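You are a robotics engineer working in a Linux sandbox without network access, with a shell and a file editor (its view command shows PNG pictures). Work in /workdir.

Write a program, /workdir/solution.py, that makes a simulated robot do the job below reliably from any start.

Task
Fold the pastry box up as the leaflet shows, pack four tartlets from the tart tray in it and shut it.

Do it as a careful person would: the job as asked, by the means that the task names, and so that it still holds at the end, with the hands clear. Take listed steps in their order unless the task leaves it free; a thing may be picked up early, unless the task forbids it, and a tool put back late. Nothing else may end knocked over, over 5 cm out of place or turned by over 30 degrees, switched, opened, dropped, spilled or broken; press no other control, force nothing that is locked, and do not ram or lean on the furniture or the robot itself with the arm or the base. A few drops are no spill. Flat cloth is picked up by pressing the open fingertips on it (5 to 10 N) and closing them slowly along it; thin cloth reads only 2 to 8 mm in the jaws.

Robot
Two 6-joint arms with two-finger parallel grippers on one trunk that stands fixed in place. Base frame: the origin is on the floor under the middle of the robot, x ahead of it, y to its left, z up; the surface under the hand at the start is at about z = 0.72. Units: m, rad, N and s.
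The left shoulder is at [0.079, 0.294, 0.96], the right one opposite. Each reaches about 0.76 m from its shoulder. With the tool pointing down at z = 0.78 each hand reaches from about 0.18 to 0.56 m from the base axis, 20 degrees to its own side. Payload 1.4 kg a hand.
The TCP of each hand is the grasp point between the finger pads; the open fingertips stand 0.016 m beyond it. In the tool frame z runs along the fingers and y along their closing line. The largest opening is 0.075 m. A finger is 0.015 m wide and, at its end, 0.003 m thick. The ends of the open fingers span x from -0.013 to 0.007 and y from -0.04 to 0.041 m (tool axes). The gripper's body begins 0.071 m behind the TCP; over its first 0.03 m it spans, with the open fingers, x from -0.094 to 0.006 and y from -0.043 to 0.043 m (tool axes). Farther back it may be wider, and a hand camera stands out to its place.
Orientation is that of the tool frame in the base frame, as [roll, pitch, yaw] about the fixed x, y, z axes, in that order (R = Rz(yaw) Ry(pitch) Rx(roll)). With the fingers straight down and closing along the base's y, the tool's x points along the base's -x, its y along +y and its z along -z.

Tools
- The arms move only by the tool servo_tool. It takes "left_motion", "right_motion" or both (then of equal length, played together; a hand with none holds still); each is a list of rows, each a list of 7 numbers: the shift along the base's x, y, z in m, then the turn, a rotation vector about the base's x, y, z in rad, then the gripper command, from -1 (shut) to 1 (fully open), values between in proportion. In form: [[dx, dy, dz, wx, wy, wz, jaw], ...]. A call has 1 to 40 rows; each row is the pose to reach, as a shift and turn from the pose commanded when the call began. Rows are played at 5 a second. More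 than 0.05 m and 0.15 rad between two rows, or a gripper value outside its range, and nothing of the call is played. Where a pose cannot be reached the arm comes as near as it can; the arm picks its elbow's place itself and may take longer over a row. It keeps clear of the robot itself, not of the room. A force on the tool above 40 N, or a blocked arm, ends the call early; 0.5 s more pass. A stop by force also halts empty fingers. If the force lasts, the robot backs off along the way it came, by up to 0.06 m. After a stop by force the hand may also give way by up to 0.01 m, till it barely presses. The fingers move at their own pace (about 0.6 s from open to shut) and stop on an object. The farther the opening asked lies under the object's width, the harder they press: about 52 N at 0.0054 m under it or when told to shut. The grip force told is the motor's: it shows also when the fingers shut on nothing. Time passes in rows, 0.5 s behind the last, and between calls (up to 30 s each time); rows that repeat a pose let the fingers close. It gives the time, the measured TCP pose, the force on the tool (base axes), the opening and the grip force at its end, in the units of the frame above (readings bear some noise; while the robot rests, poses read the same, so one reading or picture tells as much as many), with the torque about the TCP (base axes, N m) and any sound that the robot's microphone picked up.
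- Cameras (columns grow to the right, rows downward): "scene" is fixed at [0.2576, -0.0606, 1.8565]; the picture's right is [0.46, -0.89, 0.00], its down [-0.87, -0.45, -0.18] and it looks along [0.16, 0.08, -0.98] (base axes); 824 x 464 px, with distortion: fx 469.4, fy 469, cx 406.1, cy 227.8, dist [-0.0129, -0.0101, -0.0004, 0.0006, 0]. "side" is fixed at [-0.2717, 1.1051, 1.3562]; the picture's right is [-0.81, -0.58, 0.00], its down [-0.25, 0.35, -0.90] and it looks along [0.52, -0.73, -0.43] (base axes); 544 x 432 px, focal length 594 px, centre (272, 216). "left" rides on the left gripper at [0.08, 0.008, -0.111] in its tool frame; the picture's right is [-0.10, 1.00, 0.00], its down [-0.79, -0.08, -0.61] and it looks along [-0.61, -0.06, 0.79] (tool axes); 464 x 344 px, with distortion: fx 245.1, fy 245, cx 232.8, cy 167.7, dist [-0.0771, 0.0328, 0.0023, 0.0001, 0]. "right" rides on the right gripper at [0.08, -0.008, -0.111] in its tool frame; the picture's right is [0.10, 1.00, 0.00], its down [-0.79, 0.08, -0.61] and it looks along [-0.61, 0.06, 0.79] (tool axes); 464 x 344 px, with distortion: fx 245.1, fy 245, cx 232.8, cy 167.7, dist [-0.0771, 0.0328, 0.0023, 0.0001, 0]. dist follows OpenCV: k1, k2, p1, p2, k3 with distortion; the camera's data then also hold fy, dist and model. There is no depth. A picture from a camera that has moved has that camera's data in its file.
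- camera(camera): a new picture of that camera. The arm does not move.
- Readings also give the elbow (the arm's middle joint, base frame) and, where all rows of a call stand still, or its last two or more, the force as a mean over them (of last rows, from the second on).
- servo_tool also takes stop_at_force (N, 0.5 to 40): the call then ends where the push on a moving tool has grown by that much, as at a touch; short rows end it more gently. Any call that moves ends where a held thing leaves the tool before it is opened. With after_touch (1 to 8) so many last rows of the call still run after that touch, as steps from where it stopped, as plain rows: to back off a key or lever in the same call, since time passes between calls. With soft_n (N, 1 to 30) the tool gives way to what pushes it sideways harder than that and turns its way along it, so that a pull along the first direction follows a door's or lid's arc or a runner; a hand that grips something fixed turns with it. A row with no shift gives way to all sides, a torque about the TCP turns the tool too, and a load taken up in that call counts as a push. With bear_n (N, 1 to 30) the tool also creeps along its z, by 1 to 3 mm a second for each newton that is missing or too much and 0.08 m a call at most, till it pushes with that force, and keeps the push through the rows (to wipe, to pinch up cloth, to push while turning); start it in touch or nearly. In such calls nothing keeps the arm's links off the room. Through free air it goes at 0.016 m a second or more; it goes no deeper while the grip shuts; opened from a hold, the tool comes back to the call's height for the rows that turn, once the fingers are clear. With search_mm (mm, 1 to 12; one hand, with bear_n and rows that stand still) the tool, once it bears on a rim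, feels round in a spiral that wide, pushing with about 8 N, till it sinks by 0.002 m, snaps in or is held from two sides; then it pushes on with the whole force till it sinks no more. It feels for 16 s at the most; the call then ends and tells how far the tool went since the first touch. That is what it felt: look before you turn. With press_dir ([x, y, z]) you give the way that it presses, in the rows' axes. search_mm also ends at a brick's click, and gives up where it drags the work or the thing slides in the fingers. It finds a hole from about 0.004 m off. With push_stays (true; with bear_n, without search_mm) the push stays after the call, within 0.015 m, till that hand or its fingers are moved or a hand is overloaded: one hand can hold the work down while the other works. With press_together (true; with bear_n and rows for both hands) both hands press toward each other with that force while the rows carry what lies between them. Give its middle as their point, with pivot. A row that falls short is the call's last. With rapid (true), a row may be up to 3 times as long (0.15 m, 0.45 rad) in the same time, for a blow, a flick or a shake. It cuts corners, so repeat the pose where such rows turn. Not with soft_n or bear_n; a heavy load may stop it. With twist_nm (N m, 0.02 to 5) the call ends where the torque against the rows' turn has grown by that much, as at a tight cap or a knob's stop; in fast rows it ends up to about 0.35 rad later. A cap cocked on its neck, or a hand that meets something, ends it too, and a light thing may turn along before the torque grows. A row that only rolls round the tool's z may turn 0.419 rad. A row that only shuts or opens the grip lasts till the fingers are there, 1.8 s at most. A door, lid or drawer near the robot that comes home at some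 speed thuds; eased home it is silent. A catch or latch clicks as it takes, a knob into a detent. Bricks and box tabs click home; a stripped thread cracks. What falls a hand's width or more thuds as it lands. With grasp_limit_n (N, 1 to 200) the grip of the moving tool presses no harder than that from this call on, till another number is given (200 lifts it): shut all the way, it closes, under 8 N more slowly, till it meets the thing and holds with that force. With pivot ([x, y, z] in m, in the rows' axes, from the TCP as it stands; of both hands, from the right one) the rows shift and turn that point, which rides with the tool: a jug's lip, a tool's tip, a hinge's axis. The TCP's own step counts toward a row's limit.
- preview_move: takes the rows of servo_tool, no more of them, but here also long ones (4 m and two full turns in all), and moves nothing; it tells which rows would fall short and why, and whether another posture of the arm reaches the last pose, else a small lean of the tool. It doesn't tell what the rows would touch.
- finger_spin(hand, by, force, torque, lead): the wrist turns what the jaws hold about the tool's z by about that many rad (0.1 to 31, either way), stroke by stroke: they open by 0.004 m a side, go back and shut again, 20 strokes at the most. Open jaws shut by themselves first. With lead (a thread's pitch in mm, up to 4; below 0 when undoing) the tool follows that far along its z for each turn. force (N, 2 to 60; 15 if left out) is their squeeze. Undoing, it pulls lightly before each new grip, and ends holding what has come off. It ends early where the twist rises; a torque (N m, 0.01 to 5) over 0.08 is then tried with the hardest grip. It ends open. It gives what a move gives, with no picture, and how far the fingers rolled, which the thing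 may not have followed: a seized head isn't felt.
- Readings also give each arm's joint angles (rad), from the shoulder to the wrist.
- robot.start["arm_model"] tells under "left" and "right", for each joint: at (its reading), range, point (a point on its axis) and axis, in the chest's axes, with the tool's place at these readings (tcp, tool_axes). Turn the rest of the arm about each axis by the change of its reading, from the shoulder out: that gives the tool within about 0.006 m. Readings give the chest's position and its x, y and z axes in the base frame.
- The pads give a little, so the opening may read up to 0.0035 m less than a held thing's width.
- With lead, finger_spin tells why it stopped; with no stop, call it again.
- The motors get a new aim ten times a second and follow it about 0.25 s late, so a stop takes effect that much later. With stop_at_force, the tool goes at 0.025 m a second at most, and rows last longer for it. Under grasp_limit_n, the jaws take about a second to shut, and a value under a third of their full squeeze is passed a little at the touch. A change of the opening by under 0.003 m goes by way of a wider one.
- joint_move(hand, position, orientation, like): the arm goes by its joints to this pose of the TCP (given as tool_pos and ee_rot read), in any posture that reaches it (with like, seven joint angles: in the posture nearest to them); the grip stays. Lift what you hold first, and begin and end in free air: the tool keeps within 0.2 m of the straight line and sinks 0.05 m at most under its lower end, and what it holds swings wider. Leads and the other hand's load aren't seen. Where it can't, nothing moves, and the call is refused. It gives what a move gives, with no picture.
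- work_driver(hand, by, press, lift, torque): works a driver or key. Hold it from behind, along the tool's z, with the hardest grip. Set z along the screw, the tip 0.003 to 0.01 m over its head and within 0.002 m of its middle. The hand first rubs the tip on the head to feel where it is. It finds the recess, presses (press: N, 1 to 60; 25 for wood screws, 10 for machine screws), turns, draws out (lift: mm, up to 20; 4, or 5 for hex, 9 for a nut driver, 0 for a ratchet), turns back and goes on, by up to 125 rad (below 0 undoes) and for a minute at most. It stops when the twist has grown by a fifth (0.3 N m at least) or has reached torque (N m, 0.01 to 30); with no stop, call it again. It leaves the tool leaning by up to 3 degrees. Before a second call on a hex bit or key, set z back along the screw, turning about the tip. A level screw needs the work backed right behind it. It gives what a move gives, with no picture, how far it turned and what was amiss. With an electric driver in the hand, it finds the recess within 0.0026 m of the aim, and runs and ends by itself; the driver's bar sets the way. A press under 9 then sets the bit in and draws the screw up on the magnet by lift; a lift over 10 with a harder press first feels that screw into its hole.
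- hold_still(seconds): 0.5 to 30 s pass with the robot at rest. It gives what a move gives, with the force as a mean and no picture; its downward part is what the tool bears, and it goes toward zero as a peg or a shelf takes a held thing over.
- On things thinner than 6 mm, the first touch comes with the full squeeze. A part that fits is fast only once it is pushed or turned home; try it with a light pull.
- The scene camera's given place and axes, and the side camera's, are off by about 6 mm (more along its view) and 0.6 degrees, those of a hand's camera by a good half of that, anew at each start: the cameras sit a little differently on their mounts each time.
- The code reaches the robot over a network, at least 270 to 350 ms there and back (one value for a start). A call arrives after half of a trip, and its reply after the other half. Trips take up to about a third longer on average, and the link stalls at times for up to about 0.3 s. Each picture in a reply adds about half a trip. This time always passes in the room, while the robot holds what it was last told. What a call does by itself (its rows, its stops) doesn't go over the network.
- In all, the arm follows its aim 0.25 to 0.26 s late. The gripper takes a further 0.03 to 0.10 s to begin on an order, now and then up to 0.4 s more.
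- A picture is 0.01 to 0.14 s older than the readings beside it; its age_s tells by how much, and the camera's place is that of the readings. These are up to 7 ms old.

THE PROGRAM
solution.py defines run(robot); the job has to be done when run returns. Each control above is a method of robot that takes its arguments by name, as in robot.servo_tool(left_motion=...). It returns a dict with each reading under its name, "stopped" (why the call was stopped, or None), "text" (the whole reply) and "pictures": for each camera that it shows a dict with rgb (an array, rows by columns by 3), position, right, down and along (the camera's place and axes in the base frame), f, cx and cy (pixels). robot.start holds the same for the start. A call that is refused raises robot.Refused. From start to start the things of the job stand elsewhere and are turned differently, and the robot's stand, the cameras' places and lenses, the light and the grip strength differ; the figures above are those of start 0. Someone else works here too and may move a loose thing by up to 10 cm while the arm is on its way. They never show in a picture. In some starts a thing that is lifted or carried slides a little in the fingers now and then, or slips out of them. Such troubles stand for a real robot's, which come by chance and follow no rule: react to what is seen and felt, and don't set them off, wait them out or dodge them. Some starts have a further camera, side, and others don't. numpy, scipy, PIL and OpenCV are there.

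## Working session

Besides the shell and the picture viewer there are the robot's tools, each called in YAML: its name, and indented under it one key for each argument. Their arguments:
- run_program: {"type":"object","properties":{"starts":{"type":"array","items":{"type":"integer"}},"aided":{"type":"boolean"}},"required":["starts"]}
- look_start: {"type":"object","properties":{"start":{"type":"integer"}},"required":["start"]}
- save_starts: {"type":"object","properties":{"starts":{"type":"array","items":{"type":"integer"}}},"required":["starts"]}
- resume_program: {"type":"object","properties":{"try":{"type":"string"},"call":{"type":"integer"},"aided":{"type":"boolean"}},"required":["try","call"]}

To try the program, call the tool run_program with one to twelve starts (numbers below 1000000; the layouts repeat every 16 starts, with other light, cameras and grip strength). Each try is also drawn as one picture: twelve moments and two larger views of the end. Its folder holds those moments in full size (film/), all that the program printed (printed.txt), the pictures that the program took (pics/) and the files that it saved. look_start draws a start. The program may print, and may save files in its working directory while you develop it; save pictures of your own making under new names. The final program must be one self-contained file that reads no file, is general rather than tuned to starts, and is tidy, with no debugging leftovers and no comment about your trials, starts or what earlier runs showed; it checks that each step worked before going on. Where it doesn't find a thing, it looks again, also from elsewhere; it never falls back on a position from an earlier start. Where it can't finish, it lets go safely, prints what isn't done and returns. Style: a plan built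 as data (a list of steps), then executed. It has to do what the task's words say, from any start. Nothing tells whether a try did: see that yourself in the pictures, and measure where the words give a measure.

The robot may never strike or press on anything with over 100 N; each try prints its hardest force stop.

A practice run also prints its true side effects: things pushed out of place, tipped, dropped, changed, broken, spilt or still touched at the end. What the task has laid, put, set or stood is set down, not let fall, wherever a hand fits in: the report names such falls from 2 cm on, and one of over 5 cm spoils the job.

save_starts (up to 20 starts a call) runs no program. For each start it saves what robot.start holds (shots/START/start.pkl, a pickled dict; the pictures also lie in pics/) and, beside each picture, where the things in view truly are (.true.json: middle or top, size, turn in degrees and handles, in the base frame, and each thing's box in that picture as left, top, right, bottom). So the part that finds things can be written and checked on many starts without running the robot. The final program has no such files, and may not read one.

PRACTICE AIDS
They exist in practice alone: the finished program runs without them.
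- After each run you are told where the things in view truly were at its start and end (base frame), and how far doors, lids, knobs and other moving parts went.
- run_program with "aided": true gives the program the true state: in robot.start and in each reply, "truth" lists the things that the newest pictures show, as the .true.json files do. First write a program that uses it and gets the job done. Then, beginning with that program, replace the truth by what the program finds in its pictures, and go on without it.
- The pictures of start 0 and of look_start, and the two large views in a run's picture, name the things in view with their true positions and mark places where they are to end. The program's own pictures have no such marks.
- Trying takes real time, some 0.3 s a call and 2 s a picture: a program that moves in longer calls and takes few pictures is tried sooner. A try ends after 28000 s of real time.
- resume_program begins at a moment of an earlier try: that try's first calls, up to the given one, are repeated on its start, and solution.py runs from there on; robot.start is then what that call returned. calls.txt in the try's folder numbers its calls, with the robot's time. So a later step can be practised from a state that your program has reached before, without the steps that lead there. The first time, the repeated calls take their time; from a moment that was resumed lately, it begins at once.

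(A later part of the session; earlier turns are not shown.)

View /workdir/v/a.png

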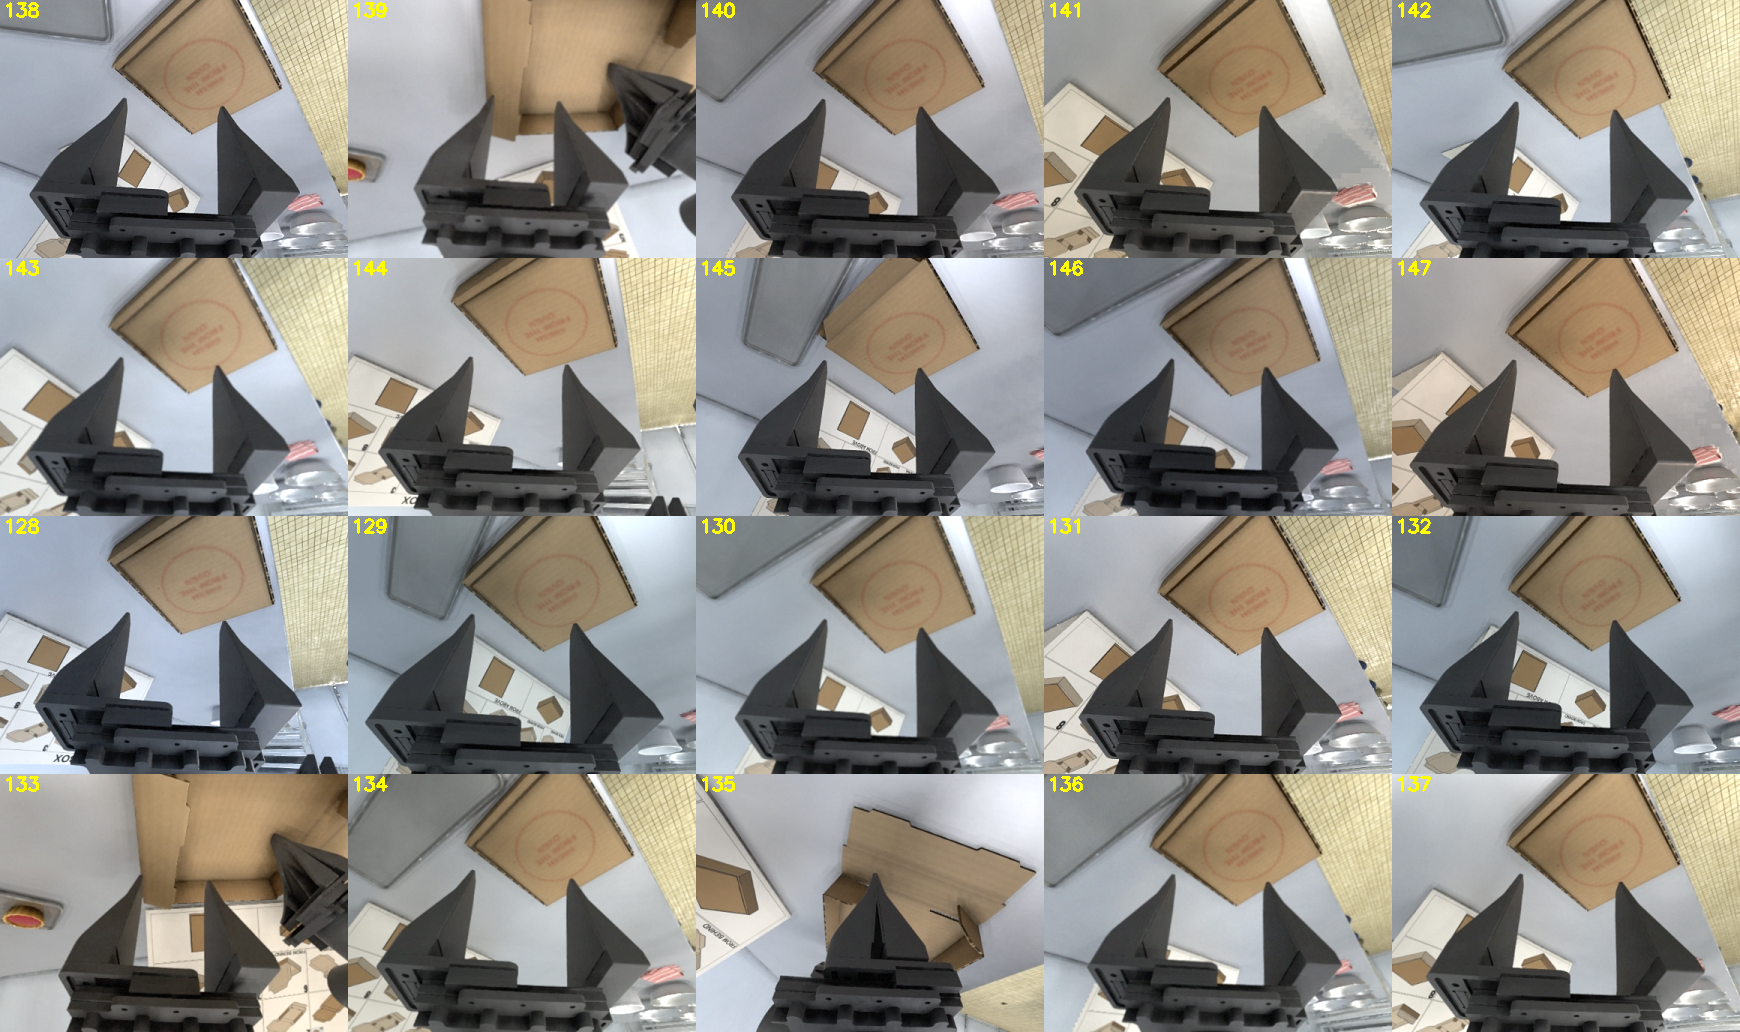

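View /workdir/v/b.png

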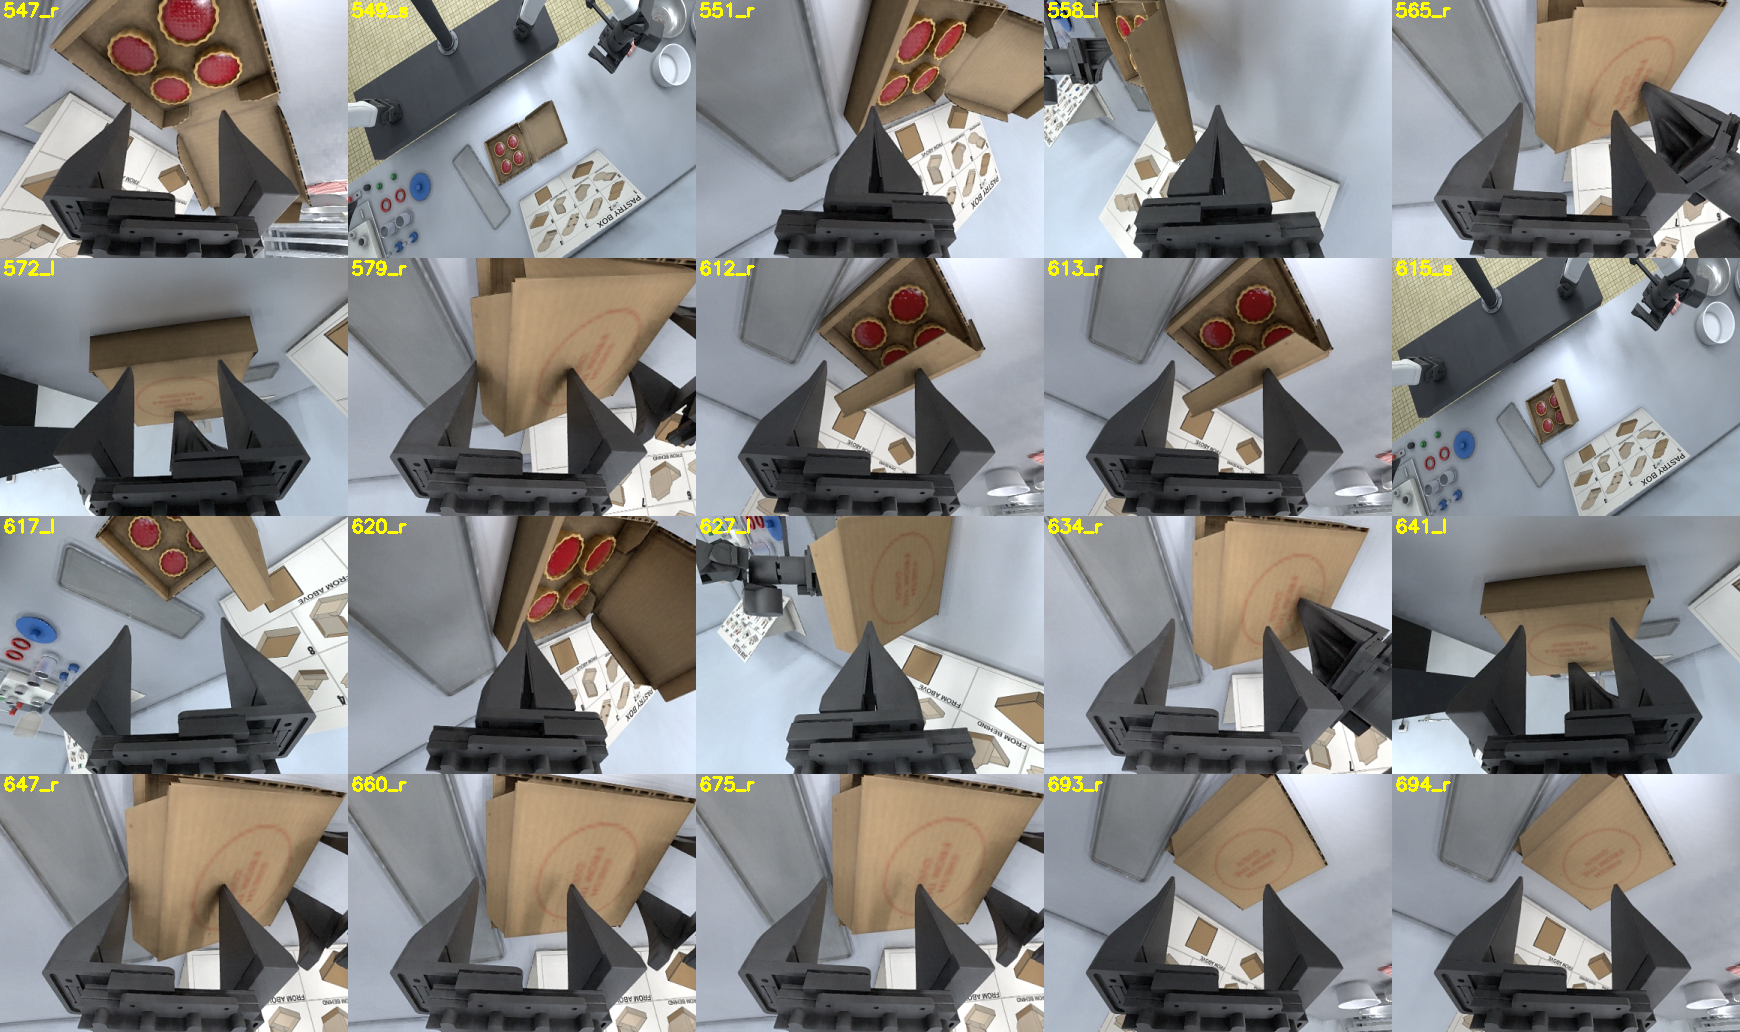

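View /workdir/runs/112_start145/film.png

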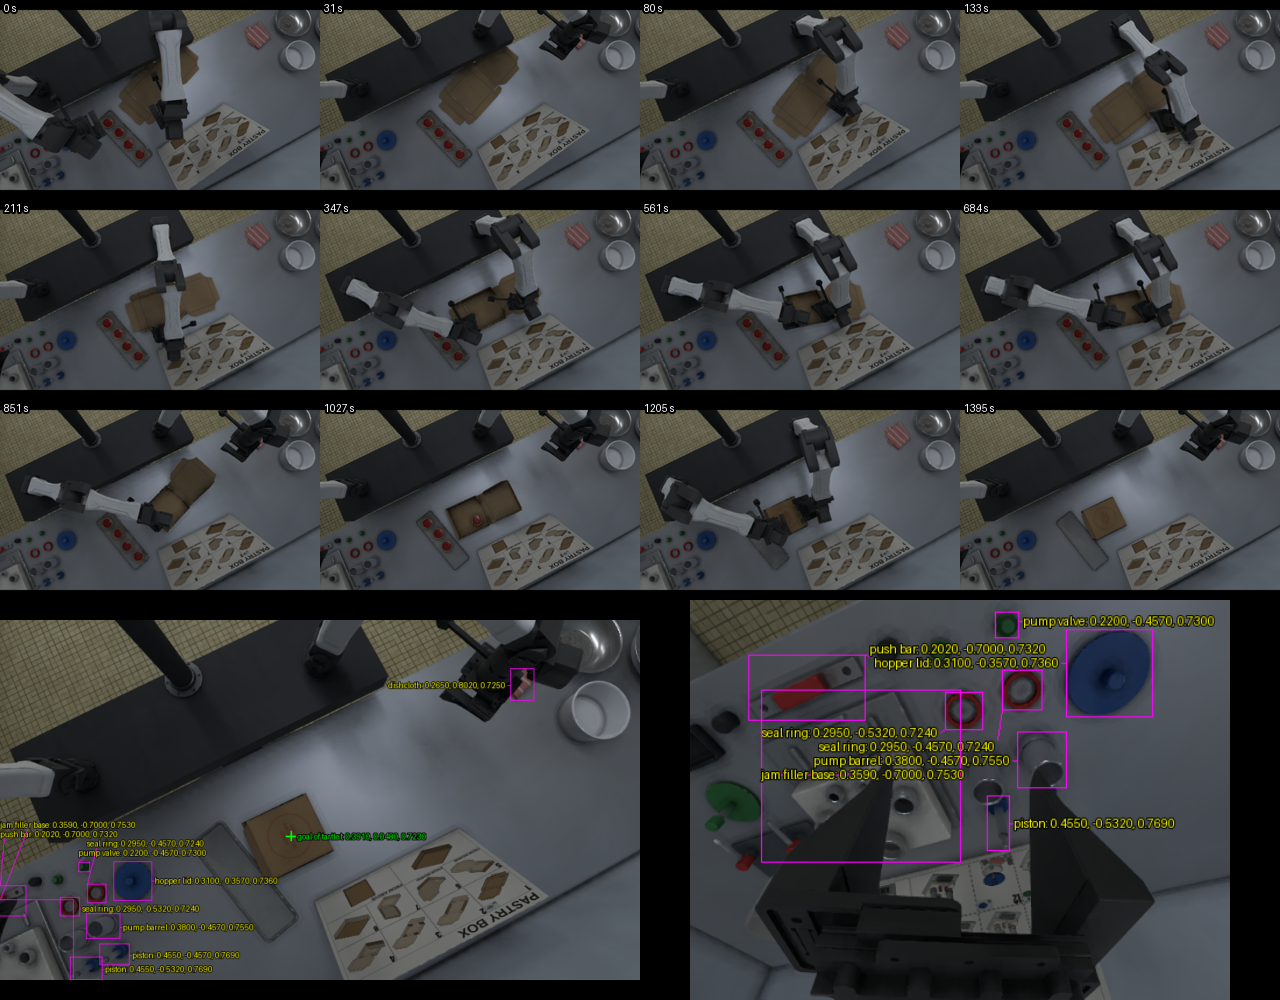

